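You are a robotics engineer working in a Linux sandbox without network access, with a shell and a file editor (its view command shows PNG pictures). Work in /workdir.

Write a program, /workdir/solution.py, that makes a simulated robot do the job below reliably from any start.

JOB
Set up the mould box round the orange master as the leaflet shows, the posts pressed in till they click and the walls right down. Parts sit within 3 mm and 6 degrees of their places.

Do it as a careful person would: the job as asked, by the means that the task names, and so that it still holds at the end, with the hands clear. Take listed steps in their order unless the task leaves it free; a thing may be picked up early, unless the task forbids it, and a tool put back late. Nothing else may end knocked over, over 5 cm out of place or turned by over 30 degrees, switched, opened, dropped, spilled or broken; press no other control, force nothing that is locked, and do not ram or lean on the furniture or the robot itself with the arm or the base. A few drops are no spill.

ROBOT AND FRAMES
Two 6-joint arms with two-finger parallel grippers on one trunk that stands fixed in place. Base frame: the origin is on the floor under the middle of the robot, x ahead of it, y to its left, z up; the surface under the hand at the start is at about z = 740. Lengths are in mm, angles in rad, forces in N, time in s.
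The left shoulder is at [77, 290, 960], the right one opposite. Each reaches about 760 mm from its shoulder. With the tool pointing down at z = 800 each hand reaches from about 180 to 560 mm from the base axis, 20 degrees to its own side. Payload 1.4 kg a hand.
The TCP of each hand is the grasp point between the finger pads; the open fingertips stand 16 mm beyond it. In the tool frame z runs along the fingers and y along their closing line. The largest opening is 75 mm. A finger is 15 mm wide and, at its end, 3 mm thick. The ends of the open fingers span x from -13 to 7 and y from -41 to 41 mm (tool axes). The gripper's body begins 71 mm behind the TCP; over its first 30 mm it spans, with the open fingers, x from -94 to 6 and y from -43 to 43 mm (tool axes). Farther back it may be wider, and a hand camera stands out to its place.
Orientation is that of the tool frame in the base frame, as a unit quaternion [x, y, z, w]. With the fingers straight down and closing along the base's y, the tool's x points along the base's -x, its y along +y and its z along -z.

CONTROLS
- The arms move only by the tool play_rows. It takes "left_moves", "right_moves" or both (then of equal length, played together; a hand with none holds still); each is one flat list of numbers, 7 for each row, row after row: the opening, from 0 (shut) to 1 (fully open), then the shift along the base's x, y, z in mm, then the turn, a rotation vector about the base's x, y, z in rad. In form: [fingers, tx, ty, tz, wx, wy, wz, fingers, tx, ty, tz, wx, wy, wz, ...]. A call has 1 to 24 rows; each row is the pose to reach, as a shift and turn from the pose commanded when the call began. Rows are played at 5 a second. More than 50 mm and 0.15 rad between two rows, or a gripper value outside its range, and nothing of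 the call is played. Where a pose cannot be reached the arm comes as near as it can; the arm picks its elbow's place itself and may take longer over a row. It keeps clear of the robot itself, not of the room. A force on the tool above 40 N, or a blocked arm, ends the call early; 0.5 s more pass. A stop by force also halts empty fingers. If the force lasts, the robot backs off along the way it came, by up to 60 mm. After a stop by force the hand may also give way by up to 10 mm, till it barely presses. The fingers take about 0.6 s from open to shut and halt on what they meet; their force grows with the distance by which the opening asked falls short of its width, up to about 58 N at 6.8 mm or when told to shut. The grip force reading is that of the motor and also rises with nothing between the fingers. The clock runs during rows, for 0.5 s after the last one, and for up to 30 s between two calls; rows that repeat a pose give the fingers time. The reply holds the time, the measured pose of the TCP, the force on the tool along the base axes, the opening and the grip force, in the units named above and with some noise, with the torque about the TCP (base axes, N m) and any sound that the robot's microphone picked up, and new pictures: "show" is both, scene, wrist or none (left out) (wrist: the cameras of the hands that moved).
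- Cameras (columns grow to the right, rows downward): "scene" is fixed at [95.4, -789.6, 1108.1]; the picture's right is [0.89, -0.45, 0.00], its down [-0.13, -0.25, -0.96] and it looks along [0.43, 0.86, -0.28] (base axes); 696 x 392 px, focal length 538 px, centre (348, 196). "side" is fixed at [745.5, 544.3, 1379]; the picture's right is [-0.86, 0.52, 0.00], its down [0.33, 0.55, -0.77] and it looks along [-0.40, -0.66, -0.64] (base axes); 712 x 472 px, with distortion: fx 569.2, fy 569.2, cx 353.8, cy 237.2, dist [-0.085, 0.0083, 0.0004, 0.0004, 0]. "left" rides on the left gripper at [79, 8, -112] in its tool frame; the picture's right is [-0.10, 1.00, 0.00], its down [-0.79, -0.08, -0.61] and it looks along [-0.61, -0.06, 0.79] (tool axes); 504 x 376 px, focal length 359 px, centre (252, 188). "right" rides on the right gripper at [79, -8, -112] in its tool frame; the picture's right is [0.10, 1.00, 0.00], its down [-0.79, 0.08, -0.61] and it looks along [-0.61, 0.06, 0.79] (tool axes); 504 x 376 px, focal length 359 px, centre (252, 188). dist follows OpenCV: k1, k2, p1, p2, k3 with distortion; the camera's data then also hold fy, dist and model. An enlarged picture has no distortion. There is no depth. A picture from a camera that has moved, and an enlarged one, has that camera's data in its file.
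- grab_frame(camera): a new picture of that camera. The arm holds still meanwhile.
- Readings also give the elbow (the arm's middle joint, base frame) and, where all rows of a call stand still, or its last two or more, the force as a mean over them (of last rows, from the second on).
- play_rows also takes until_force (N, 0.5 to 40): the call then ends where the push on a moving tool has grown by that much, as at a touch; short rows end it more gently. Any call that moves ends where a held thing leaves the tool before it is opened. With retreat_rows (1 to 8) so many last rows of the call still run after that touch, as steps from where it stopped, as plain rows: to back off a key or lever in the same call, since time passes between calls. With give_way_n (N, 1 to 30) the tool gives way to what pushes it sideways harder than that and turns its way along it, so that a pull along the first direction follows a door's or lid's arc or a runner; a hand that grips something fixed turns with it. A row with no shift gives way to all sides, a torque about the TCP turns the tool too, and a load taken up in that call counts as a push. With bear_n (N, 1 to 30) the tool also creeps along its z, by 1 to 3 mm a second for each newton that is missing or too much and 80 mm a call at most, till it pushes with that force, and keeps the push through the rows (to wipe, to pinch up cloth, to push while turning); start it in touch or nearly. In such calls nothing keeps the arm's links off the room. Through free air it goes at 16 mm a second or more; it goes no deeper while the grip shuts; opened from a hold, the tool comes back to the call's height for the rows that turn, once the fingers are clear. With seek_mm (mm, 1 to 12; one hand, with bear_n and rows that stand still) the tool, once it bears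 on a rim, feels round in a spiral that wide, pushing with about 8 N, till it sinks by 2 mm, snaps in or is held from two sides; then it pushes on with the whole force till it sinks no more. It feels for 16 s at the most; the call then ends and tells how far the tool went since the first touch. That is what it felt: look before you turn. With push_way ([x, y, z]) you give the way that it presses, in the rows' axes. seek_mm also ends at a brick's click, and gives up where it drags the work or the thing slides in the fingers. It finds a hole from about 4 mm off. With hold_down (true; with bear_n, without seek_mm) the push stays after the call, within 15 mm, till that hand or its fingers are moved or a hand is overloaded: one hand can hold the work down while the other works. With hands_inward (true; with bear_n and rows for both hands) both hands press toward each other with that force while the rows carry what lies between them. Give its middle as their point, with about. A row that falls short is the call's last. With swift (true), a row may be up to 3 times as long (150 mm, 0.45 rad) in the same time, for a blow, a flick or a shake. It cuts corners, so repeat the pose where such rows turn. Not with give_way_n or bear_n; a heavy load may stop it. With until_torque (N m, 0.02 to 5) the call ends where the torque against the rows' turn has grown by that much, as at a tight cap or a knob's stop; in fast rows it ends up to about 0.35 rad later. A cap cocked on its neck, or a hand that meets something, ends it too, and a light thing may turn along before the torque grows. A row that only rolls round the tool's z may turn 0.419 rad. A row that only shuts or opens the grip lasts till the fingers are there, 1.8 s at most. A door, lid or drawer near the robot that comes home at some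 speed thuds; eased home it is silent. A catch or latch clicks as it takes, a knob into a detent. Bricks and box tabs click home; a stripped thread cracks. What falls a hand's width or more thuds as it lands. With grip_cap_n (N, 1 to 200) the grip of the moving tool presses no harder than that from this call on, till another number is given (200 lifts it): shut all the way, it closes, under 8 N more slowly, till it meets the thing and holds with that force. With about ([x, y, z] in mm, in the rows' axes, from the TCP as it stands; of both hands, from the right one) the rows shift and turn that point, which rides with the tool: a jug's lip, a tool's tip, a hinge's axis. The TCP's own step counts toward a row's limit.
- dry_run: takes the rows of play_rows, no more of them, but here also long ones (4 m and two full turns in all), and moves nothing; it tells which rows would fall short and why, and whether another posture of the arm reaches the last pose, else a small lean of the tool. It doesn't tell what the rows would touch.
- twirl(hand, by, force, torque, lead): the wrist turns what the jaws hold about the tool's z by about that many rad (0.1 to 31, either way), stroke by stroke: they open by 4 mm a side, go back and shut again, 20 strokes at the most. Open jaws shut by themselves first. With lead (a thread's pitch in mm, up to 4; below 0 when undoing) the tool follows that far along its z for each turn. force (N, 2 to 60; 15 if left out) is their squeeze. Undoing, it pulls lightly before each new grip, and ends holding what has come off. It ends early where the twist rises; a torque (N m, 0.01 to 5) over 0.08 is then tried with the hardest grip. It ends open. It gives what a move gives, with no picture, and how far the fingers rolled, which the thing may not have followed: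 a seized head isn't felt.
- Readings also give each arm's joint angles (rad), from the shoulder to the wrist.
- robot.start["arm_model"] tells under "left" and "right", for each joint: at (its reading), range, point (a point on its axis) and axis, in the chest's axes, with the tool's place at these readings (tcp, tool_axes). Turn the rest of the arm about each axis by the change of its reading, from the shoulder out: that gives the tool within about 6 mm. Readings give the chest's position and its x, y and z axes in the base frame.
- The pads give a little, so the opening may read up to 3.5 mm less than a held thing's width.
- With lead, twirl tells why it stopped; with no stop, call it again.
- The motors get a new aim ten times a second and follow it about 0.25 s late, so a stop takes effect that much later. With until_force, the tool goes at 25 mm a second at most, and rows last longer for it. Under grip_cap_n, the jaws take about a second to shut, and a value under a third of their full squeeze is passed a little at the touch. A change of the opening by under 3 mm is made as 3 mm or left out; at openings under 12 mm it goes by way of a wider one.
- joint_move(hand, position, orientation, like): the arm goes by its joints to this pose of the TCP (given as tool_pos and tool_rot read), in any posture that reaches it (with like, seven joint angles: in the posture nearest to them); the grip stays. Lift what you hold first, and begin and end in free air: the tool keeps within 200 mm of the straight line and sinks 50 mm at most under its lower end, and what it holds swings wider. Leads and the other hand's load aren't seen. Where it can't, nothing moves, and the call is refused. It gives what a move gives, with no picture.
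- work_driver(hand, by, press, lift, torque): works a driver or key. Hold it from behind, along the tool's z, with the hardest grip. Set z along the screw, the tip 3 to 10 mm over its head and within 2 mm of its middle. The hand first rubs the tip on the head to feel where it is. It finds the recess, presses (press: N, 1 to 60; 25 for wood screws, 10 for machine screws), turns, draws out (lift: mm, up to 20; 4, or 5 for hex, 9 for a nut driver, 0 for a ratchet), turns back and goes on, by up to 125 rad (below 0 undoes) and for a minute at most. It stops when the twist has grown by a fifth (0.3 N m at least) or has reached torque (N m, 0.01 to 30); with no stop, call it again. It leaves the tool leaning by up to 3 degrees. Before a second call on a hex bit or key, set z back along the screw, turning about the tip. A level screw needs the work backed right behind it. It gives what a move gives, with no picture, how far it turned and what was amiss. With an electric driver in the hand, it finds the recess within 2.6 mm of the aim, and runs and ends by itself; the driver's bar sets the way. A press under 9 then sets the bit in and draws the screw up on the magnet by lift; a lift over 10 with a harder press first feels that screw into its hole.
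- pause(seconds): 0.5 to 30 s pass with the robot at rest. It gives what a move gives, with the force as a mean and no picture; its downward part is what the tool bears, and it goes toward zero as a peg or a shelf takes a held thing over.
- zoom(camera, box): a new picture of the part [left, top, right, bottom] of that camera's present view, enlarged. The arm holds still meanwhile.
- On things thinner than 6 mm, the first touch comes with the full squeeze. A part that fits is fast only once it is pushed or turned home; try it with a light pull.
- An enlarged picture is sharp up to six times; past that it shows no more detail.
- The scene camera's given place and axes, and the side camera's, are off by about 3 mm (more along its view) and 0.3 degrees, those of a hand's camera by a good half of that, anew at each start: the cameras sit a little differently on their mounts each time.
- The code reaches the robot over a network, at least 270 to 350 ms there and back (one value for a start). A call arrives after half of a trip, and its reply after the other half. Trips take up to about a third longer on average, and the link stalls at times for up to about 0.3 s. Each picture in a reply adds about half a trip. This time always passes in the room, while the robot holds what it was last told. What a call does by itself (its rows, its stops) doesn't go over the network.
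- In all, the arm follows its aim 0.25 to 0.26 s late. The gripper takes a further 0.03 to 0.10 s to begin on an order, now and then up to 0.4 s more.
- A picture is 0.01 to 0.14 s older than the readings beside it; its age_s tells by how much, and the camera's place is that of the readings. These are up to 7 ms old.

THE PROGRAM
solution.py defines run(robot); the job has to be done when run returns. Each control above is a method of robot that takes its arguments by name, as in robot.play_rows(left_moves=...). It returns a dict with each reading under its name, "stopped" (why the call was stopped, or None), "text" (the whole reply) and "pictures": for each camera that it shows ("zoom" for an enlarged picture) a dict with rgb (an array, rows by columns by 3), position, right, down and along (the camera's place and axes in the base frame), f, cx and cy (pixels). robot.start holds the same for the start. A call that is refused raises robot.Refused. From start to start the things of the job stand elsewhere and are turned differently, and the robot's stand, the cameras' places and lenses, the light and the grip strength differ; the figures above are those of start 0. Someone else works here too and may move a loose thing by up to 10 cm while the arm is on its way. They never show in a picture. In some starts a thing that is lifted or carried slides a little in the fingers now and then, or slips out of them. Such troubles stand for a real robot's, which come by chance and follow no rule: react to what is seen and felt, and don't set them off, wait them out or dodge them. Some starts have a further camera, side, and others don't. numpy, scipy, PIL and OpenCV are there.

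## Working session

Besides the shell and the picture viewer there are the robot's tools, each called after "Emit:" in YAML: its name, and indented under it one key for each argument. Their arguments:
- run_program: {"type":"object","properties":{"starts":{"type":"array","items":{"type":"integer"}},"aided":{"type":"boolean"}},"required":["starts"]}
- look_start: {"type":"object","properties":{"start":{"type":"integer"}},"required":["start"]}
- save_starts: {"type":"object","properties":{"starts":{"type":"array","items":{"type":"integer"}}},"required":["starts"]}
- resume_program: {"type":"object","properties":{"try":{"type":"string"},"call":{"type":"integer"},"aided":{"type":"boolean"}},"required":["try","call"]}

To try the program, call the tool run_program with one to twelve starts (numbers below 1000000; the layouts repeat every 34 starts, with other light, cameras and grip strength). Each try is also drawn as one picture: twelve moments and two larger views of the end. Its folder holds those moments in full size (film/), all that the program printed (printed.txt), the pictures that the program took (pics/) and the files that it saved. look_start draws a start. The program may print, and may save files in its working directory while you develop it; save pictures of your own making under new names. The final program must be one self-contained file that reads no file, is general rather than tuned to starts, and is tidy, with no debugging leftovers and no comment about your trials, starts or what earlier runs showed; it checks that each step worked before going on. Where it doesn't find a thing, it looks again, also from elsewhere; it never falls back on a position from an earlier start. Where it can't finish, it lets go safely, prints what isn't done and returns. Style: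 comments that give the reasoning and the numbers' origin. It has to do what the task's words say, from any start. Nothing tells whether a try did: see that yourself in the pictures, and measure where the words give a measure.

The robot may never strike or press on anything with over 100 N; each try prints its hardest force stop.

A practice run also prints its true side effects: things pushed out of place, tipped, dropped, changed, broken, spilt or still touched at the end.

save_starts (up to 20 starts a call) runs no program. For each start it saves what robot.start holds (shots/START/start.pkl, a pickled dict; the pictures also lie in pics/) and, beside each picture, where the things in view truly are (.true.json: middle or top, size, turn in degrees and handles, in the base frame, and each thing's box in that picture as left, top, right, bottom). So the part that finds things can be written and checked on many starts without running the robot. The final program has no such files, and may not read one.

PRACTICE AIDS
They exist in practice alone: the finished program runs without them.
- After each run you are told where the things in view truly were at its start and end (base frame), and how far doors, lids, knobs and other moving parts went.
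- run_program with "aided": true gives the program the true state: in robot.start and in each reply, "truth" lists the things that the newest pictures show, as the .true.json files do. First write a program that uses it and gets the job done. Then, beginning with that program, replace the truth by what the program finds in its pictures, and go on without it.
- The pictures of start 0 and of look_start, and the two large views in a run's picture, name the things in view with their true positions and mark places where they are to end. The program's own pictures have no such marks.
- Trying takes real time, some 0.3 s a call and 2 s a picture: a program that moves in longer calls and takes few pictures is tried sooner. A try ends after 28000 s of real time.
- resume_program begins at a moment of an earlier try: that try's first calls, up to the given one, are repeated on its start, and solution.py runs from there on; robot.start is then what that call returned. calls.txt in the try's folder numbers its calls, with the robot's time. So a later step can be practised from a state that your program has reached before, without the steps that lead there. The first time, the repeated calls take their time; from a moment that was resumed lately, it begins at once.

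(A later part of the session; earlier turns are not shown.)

```bash
cd /workdir && cat src/c_parts.py src/d_find.py
```

```text
# ---------------------------------------------------------------- the things of the job (sizes in mm)

TABLE = 740.0
PLATE_TOP, HOLDER_TOP = 16.0, 20.0
SOCKETS = [(x, y) for x in (-55, 55) for y in (-42, 42)]
HOLDER_SOCKETS = [(x, y) for x in (-26, 26) for y in (-26, 26)]


def add_sockets(shape, places, z):
    for at in places:
        shape.loop(rectangle(7.4, 7.4, z, at), 4, 1.5, 0.5)
        shape.loop(rectangle(6.2, 6.2, z - 1.25, at), 3, 1.5)


def slab(hx, hy, top):
    """A block with rounded corners and a 1 mm chamfer round its top."""
    shape = Shape().solid(np.vstack([rectangle(hx, hy, 0), rectangle(hx, hy, top - 1.5)]))
    shape.loop(rectangle(hx, hy, top - 1), 7, 7, 0.5)
    shape.loop(rectangle(hx - 1, hy - 1, top), 7, 7, 0.5)
    shape.loop(rectangle(hx, hy, 0.3), 7, 7)
    return shape


def plate_shape():
    shape = slab(85, 70, PLATE_TOP)
    add_sockets(shape, SOCKETS, PLATE_TOP)
    shape.circle(2.75, 24, 6)
    shape.flank(4, 17, 4, 21.5, 2)
    return shape


def post_holder_shape():
    shape = slab(52, 52, HOLDER_TOP)
    add_sockets(shape, HOLDER_SOCKETS, HOLDER_TOP)
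    return shape


def funnel_holder_shape():
    shape = slab(28, 28, 24)
    shape.circle(6.2, 22.7, 12)
    return shape


def post_shape():
    """Origin at the shoulder: a core with four corner bars, tapered on top, and the tenon below."""
    shape = Shape().solid(box_corners((-5, 5), (-5, 5), (0, 54)))
    shape.solid(np.vstack([rectangle(6, 6, 0), rectangle(6, 6, -8), rectangle(5, 5, -9)]))
    for k in range(4):
        R = rot_z(k * np.pi / 2)
        low, mid, top = (np.array([[s, s, z], [10, s, z], [10, 10, z], [s, 10, z]]) @ R.T
                         for s, z in ((2.85, 0), (2.85, 53), (4.45, 56)))
        shape.solid(np.vstack([low, mid, top]))
        shape.loop(top, 2, 0.7)
        shape.line(low[2], top[2], 4, 1)
        for i in (1, 3):
            shape.line(low[i], mid[i], 4, 1, 0.7)
            shape.line(low[i], low[2], 2, 0.7)
        shape.line(R @ [6, 6, 0], R @ [6, 6, -8], 2.3, 0.7)
        shape.line(R @ [5, -2.85, 54], R @ [5, 2.85, 54], 2.2, 0.7, 0.7)
    shape.loop(rectangle(5, 5, -9), 2, 0.7, 0.7)
    shape.loop(rectangle(6, 6, -8), 2.2, 0.7, 0.7)
    return shape


def wall_shape(half, notch):
    """Origin in the middle of the lower edge; x runs along the wall."""
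    rim = [(half, 0), (half, 52), *notch, *[(-x, z) for x, z in notch[::-1]], (-half, 52), (-half, 0)]
    shape = Shape().solid(box_corners((-half, half), (-2.5, 2.5), (0, min(z for _, z in rim[1:-1]))))
    for sign in (-1, 1):
        if notch:
            shape.solid([[sign * x, y, z] for x, z in rim[:4] for y in (-2.5, 2.5)])
        shape.loop(np.array([[x, sign * 2.5, z] for x, z in rim]), 3.5, 0.7)
    # Seen edge-on, as it is in the hand, only the short edges tell where a wall is along itself.
    for x, z in rim:
        shape.line([x, -2.5, z], [x, 2.5, z], 0.6, 0.7, 1.5)
    for x in (-half, half) if notch else ():
        shape.line([x, -2.5, 48], [x, 2.5, 48], 0.6, 0.7, 0.5)      # a seam
    return shape


def bridge_shape():
    """Origin on the ground between the feet; the bar spans z 9 to 18."""
    shape = Shape().solid(box_corners((-69, 69), (-13, 13), (9, 17.5)))
    shape.loop(rectangle(68.8, 12.8, 17.7), 3.5, 1)
    for sign in (-1, 1):
        foot = [(58.1, 9), (61.1, 0), (69, 0), (69, 17.5)]
        shape.solid([[sign * x, y, z] for x, z in foot for y in (-13, 13)])
        shape.line([-58, sign * 13, 9], [58, sign * 13, 9], 4, 1)
        for z in (0, 9):            # the foot's lower edge, and its seam with the bar
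            shape.line([sign * 69, -13, z], [sign * 69, 13, z], 3, 1)
        for (x0, z0), (x1, z1) in zip(foot, foot[1:]):
            for y in (-13, 13):
                shape.line([sign * x0, y, z0], [sign * x1, y, z1], 2.5, 0.7)
        shape.line([sign * 61.1, -13, 0], [sign * 61.1, 13, 0], 3, 1)
    shape.circle(7.5, 18, 12, 0.5)
    shape.circle(6.2, 16.7, 16)
    shape.circle(6.2, 9, 16)
    return shape


def funnel_shape():
    """Origin at the tip of the spout."""
    shape = Shape().solid(np.vstack([ring(24, 46, 32), ring(24, 35, 32), ring(10.4, 16.7, 32), ring(10.4, 15, 32)]))
    shape.solid(np.vstack([ring(5.75, 15), ring(5.75, 0)]))
    shape.circle(24, 46, 36)
    shape.circle(22.1, 46, 36, 0.7)
    shape.circle(24, 35, 30, 0.5)
    shape.circle(10.4, 15, 18, 0.7)
    shape.circle(5.6, 0.3, 14)
    shape.flank(24, 35, 24, 46, 3)
    shape.flank(10.4, 16.7, 24, 35, 6)
    shape.flank(5.75, 1, 5.75, 15, 4)
    return shape


def master_shape():
    shape = Shape().solid(np.vstack([ring(23.3, 1, 32), ring(23.3, 30, 32), ring(21.8, 32, 32)]))
    shape.circle(21.8, 32, 36)
    shape.circle(19.2, 32, 36)
    shape.circle(23.3, 1, 36, 0.5)
    shape.circle(4.5, 1, 12)                # the hole for the plate's pin
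    shape.flank(23.3, 2, 23.3, 29, 7)
    return shape


def hold(tip, tilt, lean=0.0, skew=0.0):
    """Tool pose in a part's axes: the fingers close along y and end at `tip`.

    A tilt (degrees) above 0 lowers the hand's camera; lean and skew set the pads askew on the part.
    """
    R = rot_z(skew * DEG) @ rot([lean * DEG, 0, 0]) @ rot([0, -tilt * DEG, 0]) @ np.diag([-1.0, 1, -1])
    return pose(R, tip - R @ [1, 0, 16])


def all_round(R, at, width, beyond, tilts=(*range(-165, -29, 15), *range(75, 181, 15))):
    """Holds for a part that has fallen: they close along R's y through the point `at`, which the fingertips pass by `beyond`."""
    return [(pose(R, at) @ hold(np.zeros(3), tilt) @ pose(None, [0, 0, beyond]), width, 3) for tilt in tilts]


class Kind:
    """A kind of thing: its looks, its like turns about z, the ways it rests and the ways to hold it.

    `entry` is the height above its place at which it meets the lead-in on its way down; below `inside` it is past it.
    """

    def __init__(self, name, shape, colour, turns, rests, grips=(), entry=0, inside=0):
        self.name, self.shape, self.colour = name, shape, colour
        self.turns = np.array([pose(rot_z(2 * np.pi * k / turns)) for k in range(turns)])
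        self.round = turns > 4
        self.corners = np.vstack(shape.corners)
        self.middle = (self.corners.min(0) + self.corners.max(0)) / 2
        self.bulk = Shape().solid(self.corners)
        points = np.random.default_rng(0).uniform(self.corners.min(0), self.corners.max(0), (600, 3))
        self.core = points[shape.distance(points) < -0.8]
        self.rests = [self.resting(R, height) for R, height in rests]
        self.holds = np.array([T for T, _, _ in grips])
        self.widths = np.array([width for _, width, _ in grips])
        self.costs = np.array([cost for _, _, cost in grips])
        # A part that is gripped askew turns till it lies flat on the pads: that hold is listed before its askew ones.
        self.square = np.array([np.abs(T[:3, 1]).max() > 0.9999 for T in self.holds], bool)
        self.settled = np.maximum.accumulate(np.arange(len(grips)) * self.square).astype(int)
        self.entry, self.inside, self.tip = entry, inside, self.corners[:, 2].min() * UP

    def resting(self, R, height):
        """The pose with this turn, the middle over the origin and the lowest corner at a height over the table."""
        return pose(R, [*-(R @ self.middle)[:2], TABLE + height - (self.corners @ R[2]).min()])

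    def falls(self):
        """Poses about 15 degrees apart for all the ways in which it may lie or lean: low down, or on top of the box."""
        ups = np.zeros((0, 3))
        for up in [*np.eye(3), *-np.eye(3), *unit(np.random.default_rng(0).normal(size=(2000, 3)))]:
            if not (ups @ (self.turns[:, :3, :3] @ up).T > np.cos(13 * DEG)).any():
                ups = np.vstack([ups, up])
        turns = [rot([0, -np.arccos(z), 0]) @ rot_z(-np.arctan2(y, x)) for x, y, z in ups]
        return [self.resting(R, height) for R in turns for height in (8, 50)]

    def skin(self, rest):
        """Points of a resting thing that show its colour from wherever above it is seen."""
        points, (low, *_, high) = apply(rest, self.core), np.sort(apply(rest, self.corners)[:, 2])
        points = points[points[:, 2] > low + 0.45 * (high - low)][:24]
        if self.colour == "metal" and np.abs(rest[2, :3]).max() > 0.999:        # its sides mirror the table
            points[:, 2] = high
        return points


LEVEL, ON_SIDE = np.eye(3), rot([0, np.pi / 2, 0])
ENDWAYS = rot([np.pi / 2, 0, 0])        # for holds that close along a part's z


def post_grips():
    grips = [(hold([0, 0, 32], tilt), 20, abs(tilt) / 40) for tilt in (0, 12, 24, 36, 48, -12, -24)]
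    # Held aslant, a post can be both taken off the table and stood up.
    grips += [(hold([-2.5 * np.sign(tilt), 0, z], tilt), 20, 1.5) for tilt in (-42, -48, -54, 54, 59, 64) for z in (36, 42)]
    # From straight above, a lying post can only be laid elsewhere: by its sides or by its ends.
    grips += [(hold([-2.5 * np.sign(tilt), 0, z], tilt), 20, abs(z - 28) / 20 + abs(abs(tilt) - 90) / 40)
              for tilt in (-70, -90, -110, 70, 90, 110) for z in (8, 18, 28, 38, 48)]
    grips += [(pose(R, [0, 0, 23.5]) @ hold([0, 0, -3], 0), 65, 2.5) for R in (ENDWAYS, ENDWAYS.T)]
    return grips + all_round(LEVEL, [0, 0, 12], 20, 6, (130, 150, 165, 180, -165, -150, -130))


def wall_grips():
    grips = [(hold([x, 0, 33], tilt, lean), round(5 + 38 * np.sin(abs(lean) * DEG)), abs(tilt) / 40 + abs(x) / 30 + abs(lean))
             for tilt in (0, 12, 24, 36, 48, 58, -12, -24) for x in (-20, -10, 0, 10, 20)
             for lean in (0, -3, 3, -6, 6, -9, 9, -12, 12, -16, 16)]
    # A wall that lies flat can only be taken by its upper and lower edges, beside the notch.
    grips += [grip for R in (ENDWAYS, ENDWAYS.T) for x in (-25, 25) for grip in all_round(R, [x, 0, 26], 52, 0.5, range(-45, 46, 15))]
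    return grips + [grip for x in (-15, 15) for grip in all_round(LEVEL, [x, 0, 26], 5, -8)]


def bridge_grips():
    grips = [(hold([x, 0, 7], tilt, 0, skew), round(26 / np.cos(skew * DEG) + 24 * abs(np.tan(skew * DEG))),
              abs(tilt) / 40 + abs(x) / 30 + abs(skew) / 5)
             for tilt in (0, 15, 30, 42, 50, 57, -15) for x in (0, -22, 22, -50, 50) for skew in (0, -15, 15, -30, 30, -42, 42)]
    grips += [grip for x in (-45, -22, 22, 45) for grip in all_round(LEVEL, [x, 0, 13.5], 26, 2.5, (-60, -30, 120, 150, 165, 180, -165, -150, -120))]
    return grips + [grip for R in (ENDWAYS, ENDWAYS.T) for x in (-30, 30) for grip in all_round(R, [x, 0, 13.5], 9, 3, range(-45, 46, 15))]


def cup_grips(width, heights):
    """The fingertips pass the axis by 6 mm, so that the pads' faces hold the widest part."""
    return [(hold([1 + 6 * np.sin(tilt * DEG), 0, z], tilt), width, abs(tilt - 10) / 40 + (z - heights[0]) / 8)
            for tilt in (0, 10, 20, 28, 36, 43, 50, 57, -12) for z in heights]


def master_grips():
    ends = [grip for R in (ENDWAYS, ENDWAYS.T) for grip in all_round(R, [0, 0, 16], 32, -4, [0])]
    return cup_grips(46.6, (14, 21)) + all_round(LEVEL, [0, 0, 16], 46.6, 5) + ends


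def funnel_grips():
    return cup_grips(48, (29, 34)) + all_round(LEVEL, [0, 0, 39], 48, 4) + all_round(LEVEL, [0, 0, 6], 11.5, 5, (90, 120, 150, 180, -150, -120, -90))


PLATE = Kind("base plate", plate_shape(), "dark", 2, [(LEVEL, 0)])
POST = Kind("post", post_shape(), "metal", 4, [(LEVEL, HOLDER_TOP - 9), (ON_SIDE, 0)], post_grips(), 9, 4.5)
MASTER = Kind("master", master_shape(), "orange", 24, [(LEVEL, 1)], master_grips(), 8, 3.5)
WHITE = Kind("white wall", wall_shape(49.5, []), "white", 2, [(LEVEL, 8)], wall_grips(), 56, 45)
BLUE = Kind("blue wall", wall_shape(36.5, [(15.1, 52), (13.7, 48)]), "blue", 2, [(LEVEL, 8)], wall_grips(), 56, 45)
BRIDGE = Kind("bridge", bridge_shape(), "yellow", 2, [(LEVEL, 0)], bridge_grips(), 4, 2)
FUNNEL = Kind("funnel", funnel_shape(), "red", 24, [(LEVEL, 0), (LEVEL, 9)], funnel_grips(), 15, 10.5)
POST_HOLDER = Kind("post holder", post_holder_shape(), "brown", 4, [(LEVEL, 0)])
WALL_HOLDER = Kind("wall holder", slab(58, 96, HOLDER_TOP), "brown", 2, [(LEVEL, 0)])
FUNNEL_HOLDER = Kind("funnel holder", funnel_holder_shape(), "brown", 4, [(LEVEL, 0)])

# The leaflet's steps in their order, with the parts' places in the plate's axes.
STEPS = [(POST, [pose(None, [x, y, PLATE_TOP]) for x, y in SOCKETS]),
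         (MASTER, [pose(None, [0, 0, PLATE_TOP])]),
         (WHITE, [pose(None, [0, y, PLATE_TOP]) for y in (-42, 42)]),
         (BLUE, [pose(rot_z(np.pi / 2), [x, 0, PLATE_TOP]) for x in (-55, 55)]),
         (BRIDGE, [pose(None, [0, 0, PLATE_TOP + 39])]),
         (FUNNEL, [pose(None, [0, 0, PLATE_TOP + 42])])]


class Thing:
    def __init__(self, kind, T, merit=1.0):
        self.kind, self.T, self.merit = kind, T, merit
        self.place = None               # its place in the plate's axes, once it is built in
        self.home = False               # whether it is right down there, and a post has clicked
        self.astray = False             # whether it may have fallen, and so may lie anyhow
        self.failures = 0               # how often in a row it couldn't be taken, or didn't go in

    @property
    def middle(self):
        return apply(self.T, self.kind.middle)

    @property
    def lying(self):
        return self.T[2, 2] < 0.5


# ---------------------------------------------------------------- the hand (tool axes)

def hand_solids(width):
    """Corners of the convex pieces of the hand at this opening."""
    sections = [[(6.5, 2.5, 16), (-4.5, 2.5, 16)], [(6.5, 6, 0), (-20, 4, 0)], [(6.5, 13, -22), (-42, 7, -22)],
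                [(6.5, 18, -35), (-60, 10, -35)], [(6.5, 22, -48), (-93, 12, -48)], [(6.5, 23, -72), (-93, 23, -72)]]
    solids = [np.array([[x, sign * (width / 2 + y * outer), z] for x, y, z in a + b for outer in (0, 1)])
              for a, b in zip(sections, sections[1:]) for sign in (-1, 1)]
    solids.append(box_corners((-94, 7), (-43, 43), (-100, -62)))
    solids.append(np.vstack([ring(31, z, 8) for z in (-100, -200)]) + [-44, 0, 0])
    solids.append(box_corners((72, 102), (-22, 22), (-137, -107)))      # the camera, on either hand
    solids.append(box_corners((-15, 72), (-13, 13), (-132, -120)))      # its stalk
    return solids


@lru_cache(None)
def hand_shape(width, whole=False):
    """The part of a hand that lies before its own camera, or the whole."""
    shape = Shape()
    for corners in hand_solids(width)[:None if whole else 11]:
        shape.solid(corners)
    return shape


@lru_cache(None)
def hand_points(width):
    """Points on the hand's edges and across its faces, and the room that each should keep."""
    points = []
    for corners in hand_solids(width):
        step = 4 if corners[:, 2].max() > -30 else 9
        for face in ConvexHull(corners).simplices:
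            for a, b in zip(corners[face], corners[np.roll(face, 1)]):
                points.append(np.linspace(a, b, 2 + int(np.linalg.norm(b - a) / step)))
    points = np.unique(np.vstack(points).round(1), axis=0)
    # Errors of the tool's angle count the more the farther a point is from the fingertips.
    return points, np.minimum(np.linalg.norm(points - [0, 0, 16], axis=1) / 30, 4)


def finger_edges():
    """The edges that a hand's camera sees of its fully open fingers."""
    shape = Shape()
    for sign in (-1, 1):
        side = np.array([1, sign, 1])
        shape.line(side * [5.3, 41.7, 8.4], side * [5.3, 45.0, -10.6], 1.5, 1)
        shape.line(side * [5.3, 45.0, -10.6], side * [5.3, 63.8, -55.6], 2.3, 2)
        shape.line(side * [-12.6, 37.5, 8.4], side * [-41.8, 38.8, -27.6], 2.4, 2)
        shape.line(side * [3.8, 37.5, 15], side * [-4.2, 37.5, 15], 1.1, 0.5)
    return shape


# ---------------------------------------------------------------- finding things

# Least and greatest tints (see View.tints) of each colour, as measured under varied light.
COLOURS = {"metal": ((-0.25, 0.07, -0.35), (0.02, 0.40, 0.7)),
           "white": ((-0.20, 0.09, -0.45), (-0.02, 0.35, 0.6)),
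           "dark": ((-0.25, 0.15, -1.1), (-0.05, 0.42, -0.25)),
           "blue": ((-1.0, 0.42, -1.5), (-0.24, 1.2, 0.2)),
           "yellow": ((-0.1, -2.0, -1.0), (0.2, -0.42, 0.3)),
           "orange": ((0.33, -0.8, -1.4), (0.85, -0.06, -0.15)),
           "red": ((0.50, 0.0, -2.0), (2.0, 0.5, -0.4)),
           "brown": ((0.03, -0.25, -0.8), (0.2, -0.02, -0.08))}


def colour_map(view, colour):
    """How well (0 to 1) each pixel has the colour."""
    if colour not in view.maps:
        low, high = np.array(COLOURS[colour], np.float32)
        off = np.maximum(np.maximum(low - view.tints(), view.tints() - high), 0) / np.float32([0.05, 0.05, 0.15])
        view.maps[colour] = np.exp(-0.5 * (off ** 2).sum(2)) * view.clear()
    return view.maps[colour]


def pixels_at(view, points, spots):
    """Columns and rows of points (n, 3) or (m, n, 3), turned about z and shifted by each of the spots (m, 3: x, y, yaw)."""
    c, s = np.cos(spots[:, 2:]), np.sin(spots[:, 2:])
    x, y, z = np.moveaxis(points, -1, 0)
    x, y = c * x - s * y + spots[:, :1], s * x + c * y + spots[:, 1:2]
    u, v, w = (a * x + b * y + (c * z + d) for a, b, c, d in inv(view.pose)[:3].tolist())
    w = float(view.f) / np.maximum(w, 1)
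    return u * w + float(view.centre[0]), v * w + float(view.centre[1])


def lookup(image, u, v):
    return cv2.remap(image, u.astype(np.float32), v.astype(np.float32), cv2.INTER_NEAREST)


def coloured(view, kind, points, spots):
    """At each spot the share of the points in sight that have the kind's colour; less if many are out of sight."""
    u, v = pixels_at(view, points.astype(np.float32), spots)
    return lookup(colour_map(view, kind.colour), u, v).sum(1) / np.maximum(lookup(view.clear(), u, v).sum(1), 0.6 * len(points))


def colour_share(view, colour, size):
    """The share of the pixels round each, in a square of this size, that have the colour."""
    if (colour, size) not in view.maps:
        view.maps[colour, size] = cv2.blur(colour_map(view, colour), (size, size)) / (cv2.blur(view.clear(), (size, size)) + 0.01)
    return view.maps[colour, size]


@lru_cache(None)
def templates(kind, sunk):
    """A thing's edge points above `sunk` and their directions, as seen from every 15 degrees round its z and every 12 off it."""
    found = np.zeros((24, 15, 2, 72, 3), np.float32)
    for i, j in np.ndindex(*found.shape[:2]):
        eye = kind.middle + rot_z(i * 15 * DEG) @ rot([0, (j + 0.3) * 12 * DEG, 0]) @ (280 * UP)
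        points, tangents, weights = kind.shape.edges(eye)
        keep = ~kind.shape.hides(eye, points, -0.12) & (np.abs((unit(points - eye) * tangents).sum(1)) < 0.95)
        share = np.cumsum(weights * keep * (points[:, 2] > sunk))
        some = np.searchsorted(share, (np.arange(72) + 0.5) / 72 * share[-1])
        found[i, j] = points[some], tangents[some]
    return found


def edge_scores(view, kind, rest, spots, blur):
    """For each spot how well the picture has edges where, and as, the thing would show them."""
    # What stands in a holder shows only above it.
    in_holder = any(rest is T for T in kind.rests) and rest[2, 3] > TABLE + 1.5 and rest[2, 2] > 0.9
    table = templates(kind, TABLE + HOLDER_TOP - rest[2, 3] if in_holder else -np.inf) @ rest[:3, :3].T.astype(np.float32)
    table[:, :, 0] += rest[:3, 3]
    level = (view.pose[0, 3] - spots[:, 0] + 1j * (view.pose[1, 3] - spots[:, 1])) * np.exp(-1j * spots[:, 2])
    x, y, z = (np.c_[level.real, level.imag, np.full(len(spots), view.pose[2, 3] - apply(rest, kind.middle)[2])] @ rest[:3, :3]).T
    round_about, slant = np.round(np.arctan2(y, x) / (15 * DEG)) % 24, np.minimum(np.arctan2(np.hypot(x, y), z) // (12 * DEG), 14)
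    points, tangents = np.moveaxis(table[round_about.astype(int), slant.astype(int)], 1, 0)
    (u, v), (u1, v1) = pixels_at(view, points, spots), pixels_at(view, points + tangents, spots)
    layer = np.round(np.arctan2(u - u1, v1 - v) / (np.pi / 8)) % 8
    seen = lookup(view.clear(), u, v)
    found = lookup(view.edge_map(blur).reshape(-1, view.size[0]), u, v + layer * int(view.size[1]))
    return (found * seen).sum(1) / np.maximum(seen.sum(1), 0.8 * seen.shape[1])


def matches(view, kind, rests, centre, radius, slack, most):
    """For each way to rest, the likeliest poses of things of a kind within `radius` of `centre`: (score, pose), best first.

    Spots are tried every `slack` mm, which is also how far an edge may lie from where it is expected.
    """
    steps = np.arange(-radius, radius + 1, slack)
    grid = np.stack(np.meshgrid(steps, steps), -1).reshape(-1, 2)
    grid = grid[np.hypot(*grid.T) <= radius] + centre[:2]
    scale, found = view.f / (view.pose[2, 3] - TABLE), []
    for T in rests:
        skin, upright = kind.skin(T), abs(T[2, 2]) > 0.999
        size = np.hypot(*apply(T, kind.corners)[:, :2].T).max()
        period = 2 * np.pi / (len(kind.turns) if upright else 1)
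        yaws = [0.0] if kind.round and upright else np.linspace(0, period, int(period * size / (1.3 * slack)) + 1, endpoint=False)
        # Colour sifts the spots cheaply: first at the thing's middle, then all over it.
        # A patch of the colour that is far larger than the thing, such as a leaflet, is left out.
        pixels = view.project(np.c_[grid, np.full(len(grid), skin[:, 2].mean())])
        near, far = (sample(colour_share(view, kind.colour, 1 + int(mm * scale)), pixels) for mm in (14, 3.5 * size))
        spots = grid[view.inside(pixels) & (near > 0.25) & (far < 0.7)]
        spots = np.c_[np.repeat(spots, len(yaws), 0), np.tile(yaws, len(spots))].astype(np.float32)
        for first in range(0, len(spots), 10000):
            some = spots[first:first + 10000]
            colour = coloured(view, kind, skin, some)
            some, colour = some[colour > 0.5], colour[colour > 0.5]
            if len(some):
                scores = edge_scores(view, kind, T, some, int(np.clip(round(0.7 * slack * scale), 1, 8))) * np.sqrt(colour)
                found += [(scores[i], pose(rot_z(some[i, 2]), [*some[i, :2], 0]) @ T) for i in apart(some[:, :2], scores, most)]
    return sorted(found, key=lambda entry: -entry[0])


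def search(view, kind, centre, radius, slack, most=6, rests=None):
    """The best match at each of the likeliest places."""
    found = matches(view, kind, rests or kind.rests, centre, radius, slack, most)
    middles = np.array([apply(T, kind.middle)[:2] for _, T in found]).reshape(-1, 2)
    return [found[i] for i in apart(middles, np.array([score for score, _ in found]), most)]


def apart(places, scores, most):
    """Indices of the best scores, each at least 16 mm from a better one; no two parts' middles can be nearer."""
    chosen, scores = [], scores.copy()
    while len(chosen) < most and len(scores) and scores.max() > 0:
        chosen.append(scores.argmax())
        scores[np.hypot(*(places - places[chosen[-1]]).T) < 16] = 0
    return chosen


def end_for_end(kind, T):
    """Half turns about the middle, after which a part may still look much the same."""
    middles = [kind.middle, 28 * UP] if kind is POST else [kind.middle]       # a post's slotted part has its own
    return [T @ pose(None, middle) @ pose(rot(np.pi * axis)) @ pose(None, -middle) for middle in middles for axis in np.eye(3)[:2]]


def triangulate(seen, kind, T, reach):
    """The pose near T that suits pictures from several sides, and how well they bear it out.

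    The cameras' places are up to 4 mm off, so the shape finds its own place in each picture and only its turn is shared.
    """
    starts = [(sweep(view, kind.shape, [T], lattice(4, 4, 0) @ view.pose[:3, :3].T, covers, 1) or [T])[0] for view, covers in seen]
    sights = [(view, kind.shape, starts[i], covers, [0, i + 1]) for i, (view, covers) in enumerate(seen)]
    middle = apply(T, kind.middle)
    (change, *own), supports = fit_together(sights, [doubt(middle, (6, 6, 6, 7, 7, 7))] + [doubt(middle, (2, 2, 2, 0.2, 0.2, 0.2))] * len(seen), reach)
    poses = [shift @ change @ start for shift, start in zip(own, starts)]
    middles = np.array([apply(U, kind.middle) for U in poses])
    rays = unit(middles - [view.pose[:3, 3] for view, _ in seen])
    across = np.eye(3) - 0.98 * rays[:, :, None] * rays[:, None]
    middle = np.linalg.solve(across.sum(0), np.einsum("nij,nj->i", across, middles))
    T = shifted(change @ T, middle - apply(change @ T, kind.middle))
    miss = np.linalg.norm(np.einsum("nij,nj->ni", across, middles - middle), axis=1).max()
    sunk = TABLE - apply(T, kind.corners)[:, 2].min()
    shares = np.array([shown(view, kind.shape, U, covers) for (view, covers), U in zip(seen, poses)])
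    colours = np.array([coloured(view, kind, kind.skin(U), np.zeros((1, 3), np.float32))[0] for (view, _), U in zip(seen, poses)])
    merit = shares @ (supports * np.sqrt(colours)) / max(shares.sum(), 0.4 * len(seen))
    return T, merit - 0.03 * (max(miss - 2.5, 0) + max(sunk - 5, 0))


def locate(seen, kind, centre):
    """The pose of a part that lies anyhow near a point, from pictures of several sides, and how well they bear it out.

    Each picture's best matches are slid along their line of sight till they suit another picture.
    """
    def best(count):
        return [T for T, _ in sorted(found, key=lambda entry: -entry[1])[:count]]

    found = []
    for view, _ in seen:
        other, covers = max(seen, key=lambda entry: np.linalg.norm(entry[0].pose[:3, 3] - view.pose[:3, 3]))
        for _, T in matches(view, kind, kind.falls(), centre, 45, 4.0, 1)[:12]:
            ray = unit(apply(T, kind.middle) - view.pose[:3, 3])
            found += [triangulate(seen, kind, U, 6) for U in sweep(other, kind.shape, [T], np.arange(-40, 41, 2.0)[:, None] * ray, covers, 1)]
    found += [triangulate(seen, kind, U, 4) for T in best(4) for U in [T, *end_for_end(kind, T)]]
    found += [triangulate(seen, kind, T, 2.5) for T in best(3)]
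    return max(found, key=lambda entry: entry[1], default=(None, 0))
```

```bash
cd /workdir && cat src/e_plan.py src/dev_log.py
```

```text
# ---------------------------------------------------------------- where the hand fits

ROOM = 10.0         # more room than this makes no difference
PLAYS = (9, 4)      # gap between each open finger and the part: as wanted, and in a tight spot


def clearance(tools, width, things, extra=None):
    """For each tool pose the least room (mm) between the hand, with `extra` points, and things or furniture."""
    points, keep_off = hand_points(int(width))
    if extra is not None:
        points, keep_off = np.vstack([points, extra]), np.r_[keep_off, np.full(len(extra), 4.0)]
    top = max([TABLE] + [apply(thing.T, thing.kind.corners)[:, 2].max() for thing in things]) + ROOM
    room = np.full(len(tools), ROOM)
    for first in range(0, len(tools), 200):
        some = tools[first:first + 200]
        world = (points @ some[:, :3, :3].transpose(0, 2, 1) + some[:, None, :3, 3]).astype(np.float32)
        x, z = world[:, :, 0], world[:, :, 2]
        platform = np.maximum(x - 186, z - 910)       # the robot's own ends at x 160, z 890, and it keeps off by itself
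        least = (np.minimum(z - TABLE, platform) - keep_off).min(1)
        which, point = np.nonzero((z < top) & (least > -ROOM)[:, None])
        low = world[which, point]
        for thing in things:
            reach = np.linalg.norm(thing.kind.corners - thing.kind.middle, axis=1).max() + ROOM
            near = ((low - thing.middle.astype(np.float32)) ** 2).sum(1) < reach ** 2
            if near.any():
                distance = thing.kind.bulk.distance(apply(inv(thing.T), low[near]))
                np.minimum.at(least, which[near], distance - keep_off[point[near]])
        room[first:first + 200] = np.minimum(least, ROOM)
    return room


def tool_costs(arm, tools, width, things, rise, sight=None):
    """How awkward each tool pose is (inf: impossible), and the opening to use.

    The tool must be able to rise straight by `rise`, and from up there its camera should show the points in `sight`.
    """
    raised = tools.copy()
    raised[:, 2, 3] += rise
    q, margin = arm.solve(tools)
    margin = np.minimum(margin, arm.solve(raised)[1])
    # Past 60 degrees the wrist's yaw nears the posture where pitch and roll are one axis.
    able = np.flatnonzero((margin > 0.03) & (tools[:, 2, 2] < -0.4) & (np.abs(q[:, 4] - np.pi / 2) < 1.1))
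    costs, openings = np.full(len(tools), np.inf), np.zeros(len(tools))
    for play, extra in zip(PLAYS, (0, 1)):
        opening = min(width + 2 * play, 75)
        room = clearance(tools[able], opening, things)
        cost = np.where(room > -1, extra + 4 / np.maximum(room, 1) + 8 * np.maximum(1 - room, 0) + 0.12 / np.minimum(margin[able], 0.5), np.inf)
        better = cost < costs[able]
        costs[able[better]], openings[able[better]] = cost[better], opening
        able = able[room < ROOM / 2]
    for T in arm.shunned:
        costs += 2.5 * ((np.linalg.norm(tools[:, :3, 3] - T[:3, 3], axis=1) < 30) & ((tools[:, :3, :3] * T[:3, :3]).sum((1, 2)) > 2.95))
    if sight is not None:
        costs += 0.15 / (arm.sees(raised, sight) + 0.01)
    return costs, openings


def grip_costs(arm, kind, poses, things, rise, wanted=None, sight=None):
    """For each of the part's poses and each way to hold it: the cost, tool pose and opening of its best like turn."""
    tools = np.asarray(poses)[:, None, None] @ kind.turns[None, None] @ kind.holds[None, :, None]
    costs, openings = np.full(tools.shape[:3], np.inf), np.zeros(tools.shape[:3])
    for width in np.unique(kind.widths):
        some = (kind.widths == width) & (True if wanted is None else wanted)
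        if some.any():
            found = tool_costs(arm, tools[:, some].reshape(-1, 4, 4), width, things, rise, sight)
            costs[:, some], openings[:, some] = (a.reshape(len(tools), -1, len(kind.turns)) for a in found)
    i, j = np.indices(costs.shape[:2])
    best = costs.argmin(2)
    return costs[i, j, best], tools[i, j, best], openings[i, j, best]


# ---------------------------------------------------------------- what to move next

LIFT = 16.0         # straight up by this much, a part is free of its holder
HOVER = 7.0         # the gap at which a part is lined up over its lead-in: two of the joints' jerks
AWKWARD = 8.0       # from this cost on, a move is weighed against laying the part down and taking it anew


class Move:
    """One arm takes a thing by one of its holds and sets it down at a goal: a place on the plate, or on the table.

    With no goal it only takes it.
    """

    def __init__(self, cost, arm, thing, hold_index, tool, opening, goal=None, place=None):
        self.cost, self.arm, self.thing, self.tool, self.opening, self.goal, self.place = cost, arm, thing, tool, opening, goal, place
        kind, self.grip = thing.kind, inv(thing.T) @ tool
        self.settled, self.width = kind.holds[kind.settled[hold_index]], kind.widths[kind.settled[hold_index]]
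        # The normal of the faces that are gripped, in the thing's axes.
        self.across = (self.grip @ inv(kind.holds[hold_index]) @ self.settled)[:3, 1]


def pick_costs(arm, kind, poses, things, wanted=None):
    costs, tools, openings = grip_costs(arm, kind, poses, things, LIFT, wanted)
    return costs + kind.costs, tools, openings


def landmarks(plate):
    """Points all over the plate's top: the more of them a picture holds, the better it tells the plate's place."""
    return apply(plate.T, [(x, y, PLATE_TOP) for x in range(-80, 81, 20) for y in range(-66, 67, 22)])


def put_costs(arm, kind, poses, things, wanted, plate=None):
    """For each pose, on the plate if that is given, and each hold by which the thing was taken: the cost of setting it there."""
    rise, sight = (kind.entry + HOVER, landmarks(plate)) if plate else (LIFT, None)
    return grip_costs(arm, kind, poses, things, rise, np.isin(np.arange(len(wanted)), kind.settled[wanted]), sight)[0][:, kind.settled]


def free_spots(things, size, bare):
    """Points of the table that were seen to be bare and where a thing of this radius has room, roomiest first."""
    spots = np.array([(x, y, TABLE + 8) for x in range(250, 600, 35) for y in range(-260, 430, 35)])
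    room = np.min([thing.kind.bulk.distance(apply(inv(thing.T), spots)) for thing in things], 0) - size
    order = np.argsort(-np.minimum(room, 45) + 0.02 * np.hypot(spots[:, 0] - 420, spots[:, 1]))
    return (spot * [1, 1, 0] for spot in spots[order[room[order] > 14]] if bare(spot, size + 8))


def direct_moves(arms, things, part, plate, places):
    """The cheapest move of a part to each of the places that it can be brought to."""
    kind, others, moves = part.kind, [thing for thing in things if thing is not part], []
    for arm in arms:
        (picks,), (tools,), (openings,) = pick_costs(arm, kind, [part.T], others)
        for costs, place in zip(picks + put_costs(arm, kind, plate.T @ places, others, np.isfinite(picks), plate), places):
            best = costs.argmin()
            if np.isfinite(costs[best]):
                moves.append(Move(costs[best], arm, part, best, tools[best], openings[best], plate.T @ place, place))
    return moves


def stopovers(arms, things, kind, plate, places, bare):
    """For one free spot after another: the ways to rest a part there, and what it costs to bring it on to one of the places."""
    ends = [np.where(kind.square, put_costs(arm, kind, plate.T @ places, things, kind.square, plate).min(0), np.inf) for arm in arms]
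    rest = next(T for T in kind.rests if apply(T, kind.corners)[:, 2].min() < TABLE + 1.5)
    yaws = [0] if kind.round else np.arange(0, 360 if rest[2, 2] < 0.5 else 180, 20)
    for spot in islice(free_spots(things, np.hypot(*apply(rest, kind.corners)[:, :2].T).max(), bare), 80):
        poses = np.array([pose(rot_z(yaw * DEG), spot) @ rest for yaw in yaws])
        onward = np.min([(pick_costs(arm, kind, poses, things, np.isfinite(end))[0] + end).min(1) for arm, end in zip(arms, ends)], 0)
        if np.isfinite(onward).any():
            yield poses[np.isfinite(onward)], onward[np.isfinite(onward)]


def detour(arms, things, part, plate, places, bare):
    """The cheapest move that lays a part down where it can be taken anew and brought to one of the places, or None."""
    kind, others, best = part.kind, [thing for thing in things if thing is not part], None
    picks = [(arm, *(a[0] for a in pick_costs(arm, kind, [part.T], others))) for arm in arms]
    picks = [pick for pick in picks if np.isfinite(pick[1]).any()]
    for tried, (poses, onward) in enumerate(stopovers(arms, others, kind, plate, places, bare) if picks else []):
        if best is not None and tried > 24:
            break
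        for arm, costs, tools, openings in picks:
            costs = costs + put_costs(arm, kind, poses, others, np.isfinite(costs)) + onward[:, None]
            i, j = np.unravel_index(costs.argmin(), costs.shape)
            if costs[i, j] < (best.cost if best else np.inf):
                best = Move(costs[i, j], arm, part, j, tools[j], openings[j], poses[i])
    return best


def cheapest_move(arms, things, parts, plate, places, bare):
    """The cheapest move of one of these like parts to, or toward, one of the places; or None."""
    best = min((move for part in parts for move in direct_moves(arms, things, part, plate, places)),
               key=lambda move: move.cost, default=None)
    # A wall stood on the table is easily knocked over, so it makes no stopover.
    if (best is None or best.cost > AWKWARD) and parts[0].kind not in (WHITE, BLUE):
        for part in parts:
            move = detour(arms, things, part, plate, places, bare)
            if move and move.cost + 2 < (best.cost if best else np.inf):
                return move
    return best


def pick_up(arms, things, parts, plate, places):
    """The cheapest way to take one of the parts at all, best with the hand whose partner can build it in; or None."""
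    moves = []
    for part, (arm, other) in product(parts, (arms, arms[::-1])):
        kind, others = part.kind, [thing for thing in things if thing is not part]
        (costs,), (tools,), (openings,) = pick_costs(arm, kind, [part.T], others)
        best = costs.argmin()
        if np.isfinite(costs[best]):
            onward = min(put_costs(other, kind, plate.T @ places, others, kind.square, plate).min(), 10)
            moves.append(Move(costs[best] + onward, arm, part, best, tools[best], openings[best]))
    return min(moves, key=lambda move: move.cost, default=None)


def first_of_two(arms, things, parts, plate, places):
    """Of two like parts and two places, the direct move that is cheapest together with the one that must follow; or None."""
    def total(move):
        after = [thing for thing in things if thing is not move.thing] + [Thing(move.thing.kind, move.goal)]
        left = places[[not np.array_equal(place, move.place) for place in places]]
        following = direct_moves(arms, after, parts[move.thing is parts[0]], plate, left)
        return move.cost + min([other.cost for other in following] + [3 * AWKWARD])
    return min((move for part in parts for move in direct_moves(arms, things, part, plate, places)), key=total, default=None)


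def next_move(arms, things, parts, plate, places, bare):
    """The move to make next for one of these like parts, or None."""
    kind, hardness = parts[0].kind, []
    if kind in (WHITE, BLUE) and len(parts) == len(places) == 2:
        return first_of_two(arms, things, parts, plate, places) or pick_up(arms, things, parts, plate, places)
    standing = [part for part in parts if not part.lying]
    for i, place in enumerate(places):
        filled = [thing for thing in things if thing not in parts] + [Thing(kind, plate.T @ T) for T in np.delete(places, i, 0)]
        hardness.append(min((put_costs(arm, kind, [plate.T @ place], filled, kind.square, plate) + kind.costs).min() for arm in arms))
    # The place that would be hardest to get at once the others are filled goes first.
    for i in np.argsort(hardness)[::-1] if standing else []:
        move = cheapest_move(arms, things, standing, plate, places[i:i + 1], bare)
        if move:
            return move
    # A lying post is first stood loosely in whichever socket suits a slanting hand, and taken on from there.
    return cheapest_move(arms, things, parts, plate, places, bare) or pick_up(arms, things, parts, plate, places)


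# ---------------------------------------------------------------- from hand to hand

def backed(tools, by=70.0):
    """Tool poses drawn back along the fingers, far enough to be clear of a part that they held."""
    return tools @ pose(None, [0, 0, -by])


def spacing(arm, q, other, other_q):
    """The least gap between the two arms, over these postures of each."""
    (points, sizes), (balls, radii) = arm.body(q), other.body(other_q)
    return (np.linalg.norm(points[:, None] - balls, axis=2) - sizes[:, None] - radii).min()


def takeovers(giver, order):
    """The holds in this order by which a second hand keeps clear of the giver's, as the one comes and the other goes.

    Gives each hold's index, its tool pose in the giver's tool axes, and the opening to come with.
    """
    kind, hand = giver.held.kind, hand_shape(min(round(giver.width) + 12, 75), True)
    for i, turn in product(order, kind.turns[::1 + kind.round]):
        T, opening = giver.in_hand @ turn @ kind.holds[i], min(int(kind.widths[i]) + 2 * PLAYS[0], 75)
        points, keep_off = hand_points(opening)
        if all((hand.distance(apply(U, points)) - keep_off).min() > 3 for U in (T, backed(T, 25), backed(T, 50), shifted(T, 25 * UP), shifted(T, 50 * UP))):
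            yield i, T, opening


def mid_air_costs(arm, tools):
    """How awkward it is to come to each tool pose along the fingers, which shouldn't point upward."""
    q, margin = arm.solve(tools)
    margin = np.minimum(margin, arm.solve(backed(tools))[1])
    able = (margin > 0.08) & (np.abs(q[:, 4] - np.pi / 2) < 1.0) & (tools[:, 2, 2] < 0.1)
    return np.where(able, 0.3 / np.clip(margin, 0.08, 0.6) + tools[:, 2, 2], np.inf)


def meeting(giver, taker, things, plate, places, height):
    """Where the giver should hold its part out, and the taker's move; or None."""
    thing, kind = giver.held, giver.held.kind
    ends = put_costs(taker, kind, plate.T @ places, [other for other in things if other is not thing], kind.square, plate).min(0)
    # A hand that can't build the part in takes it from below, so that the other can take it back from above.
    worth = np.where(np.isfinite(ends), ends + kind.costs, 40 + 10 * np.abs(kind.holds[:, 2, 2] - 0.5))
    middles = np.random.default_rng(0).uniform([340, -120, height + 90], [520, 120, height + 170], (12000, 3))
    tools = np.array([pose(R, middle - R @ apply(giver.in_hand, kind.middle))
                      for R, middle in zip(Rotation.random(len(middles), 0).as_matrix(), middles)])
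    own = mid_air_costs(giver, tools)
    tools, own = tools[np.isfinite(own)], own[np.isfinite(own)]
    offers = []
    for i, T, opening in islice(takeovers(giver, [i for i in np.argsort(worth) if kind.square[i]]), 200):
        costs = own + mid_air_costs(taker, tools @ T) + worth[i]
        offers += [(costs[k], tools[k], i, T, opening) for k in np.argsort(costs)[:4] if np.isfinite(costs[k])]
    for cost, tool, i, T, opening in sorted(offers, key=lambda offer: offer[0]):
        (given, gone), (taken, coming) = giver.solve([tool, backed(tool)])[0], taker.solve([tool @ T, backed(tool @ T)])[0]
        # At the meeting itself the balls that stand for the hands may overlap.
        if (spacing(giver, given, taker, taken) > -25 and spacing(giver, given, taker, np.linspace(coming, taker.berth, 8)) > 0
                and spacing(taker, taken, giver, np.linspace(gone, giver.berth, 8)) > 0):
            thing.T = tool @ giver.in_hand
            return tool, Move(cost, taker, thing, i, tool @ T, opening)
    return None

# ---------------------------------------------------------------- development only
import pickle, hashlib, time as _time, traceback, signal, threading, os, sys
WALL_LIMIT = globals().get("WALL_LIMIT", 600)
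CPU_GAP_LIMIT = 200
def _strip(r):
    out = dict(r)
    out["pictures"] = {c: dict(p, rgb=hashlib.md5(np.ascontiguousarray(p["rgb"]).tobytes()).hexdigest()) for c, p in (r.get("pictures") or {}).items()}
    return out
class Watchdog(BaseException):
    pass
class Logged:
    def __init__(self, robot):
        self.r = robot; self.start = robot.start; self.Refused = robot.Refused
        self.log = [("start", {}, _strip(robot.start))]
        self.notes = []; self.t0 = _time.time(); self.cpu = _time.process_time(); self.wait = {}
    def note(self, *a):
        self.notes.append((len(self.log) - 1,) + a)
    def __getattr__(self, name):
        f = getattr(self.r, name)
        def call(**kw):
            t = _time.time()
            if t - self.t0 > WALL_LIMIT: raise Watchdog("wall limit")
            try:
                r = f(**kw)
            except self.Refused as e:
                self.log.append((name, kw, {"refused": str(e)})); raise
            finally:
                self.cpu = _time.process_time()
            w = self.wait.setdefault(name, [0, 0.0]); w[0] += 1; w[1] = round(w[1] + _time.time() - t, 1)
            self.log.append((name, kw, _strip(r)))
            return r
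        return call
    def save(self):
        pickle.dump({"log": self.log, "notes": self.notes}, open("log.pkl", "wb"))
_run = run
def run(robot):
    global LOG
    L = LOG = Logged(robot)
    t0 = _time.process_time()
    done = threading.Event(); main = threading.main_thread().ident
    def guard():
        while not done.wait(5):
            if _time.process_time() - L.cpu > CPU_GAP_LIMIT or _time.time() - L.t0 > WALL_LIMIT + 90:
                print("WATCHDOG"); traceback.print_stack(sys._current_frames()[main], file=sys.stdout); L.save(); sys.stdout.flush(); os._exit(1)
    threading.Thread(target=guard, daemon=True).start()
    try:
        _run(L)
    except Watchdog as e:
        print("WATCHDOG", e)
    finally:
        done.set(); L.save()
        print("cpu %.0f s, wall %.0f s, %d calls" % (_time.process_time() - t0, _time.time() - L.t0, len(L.log) - 1), L.wait)
```

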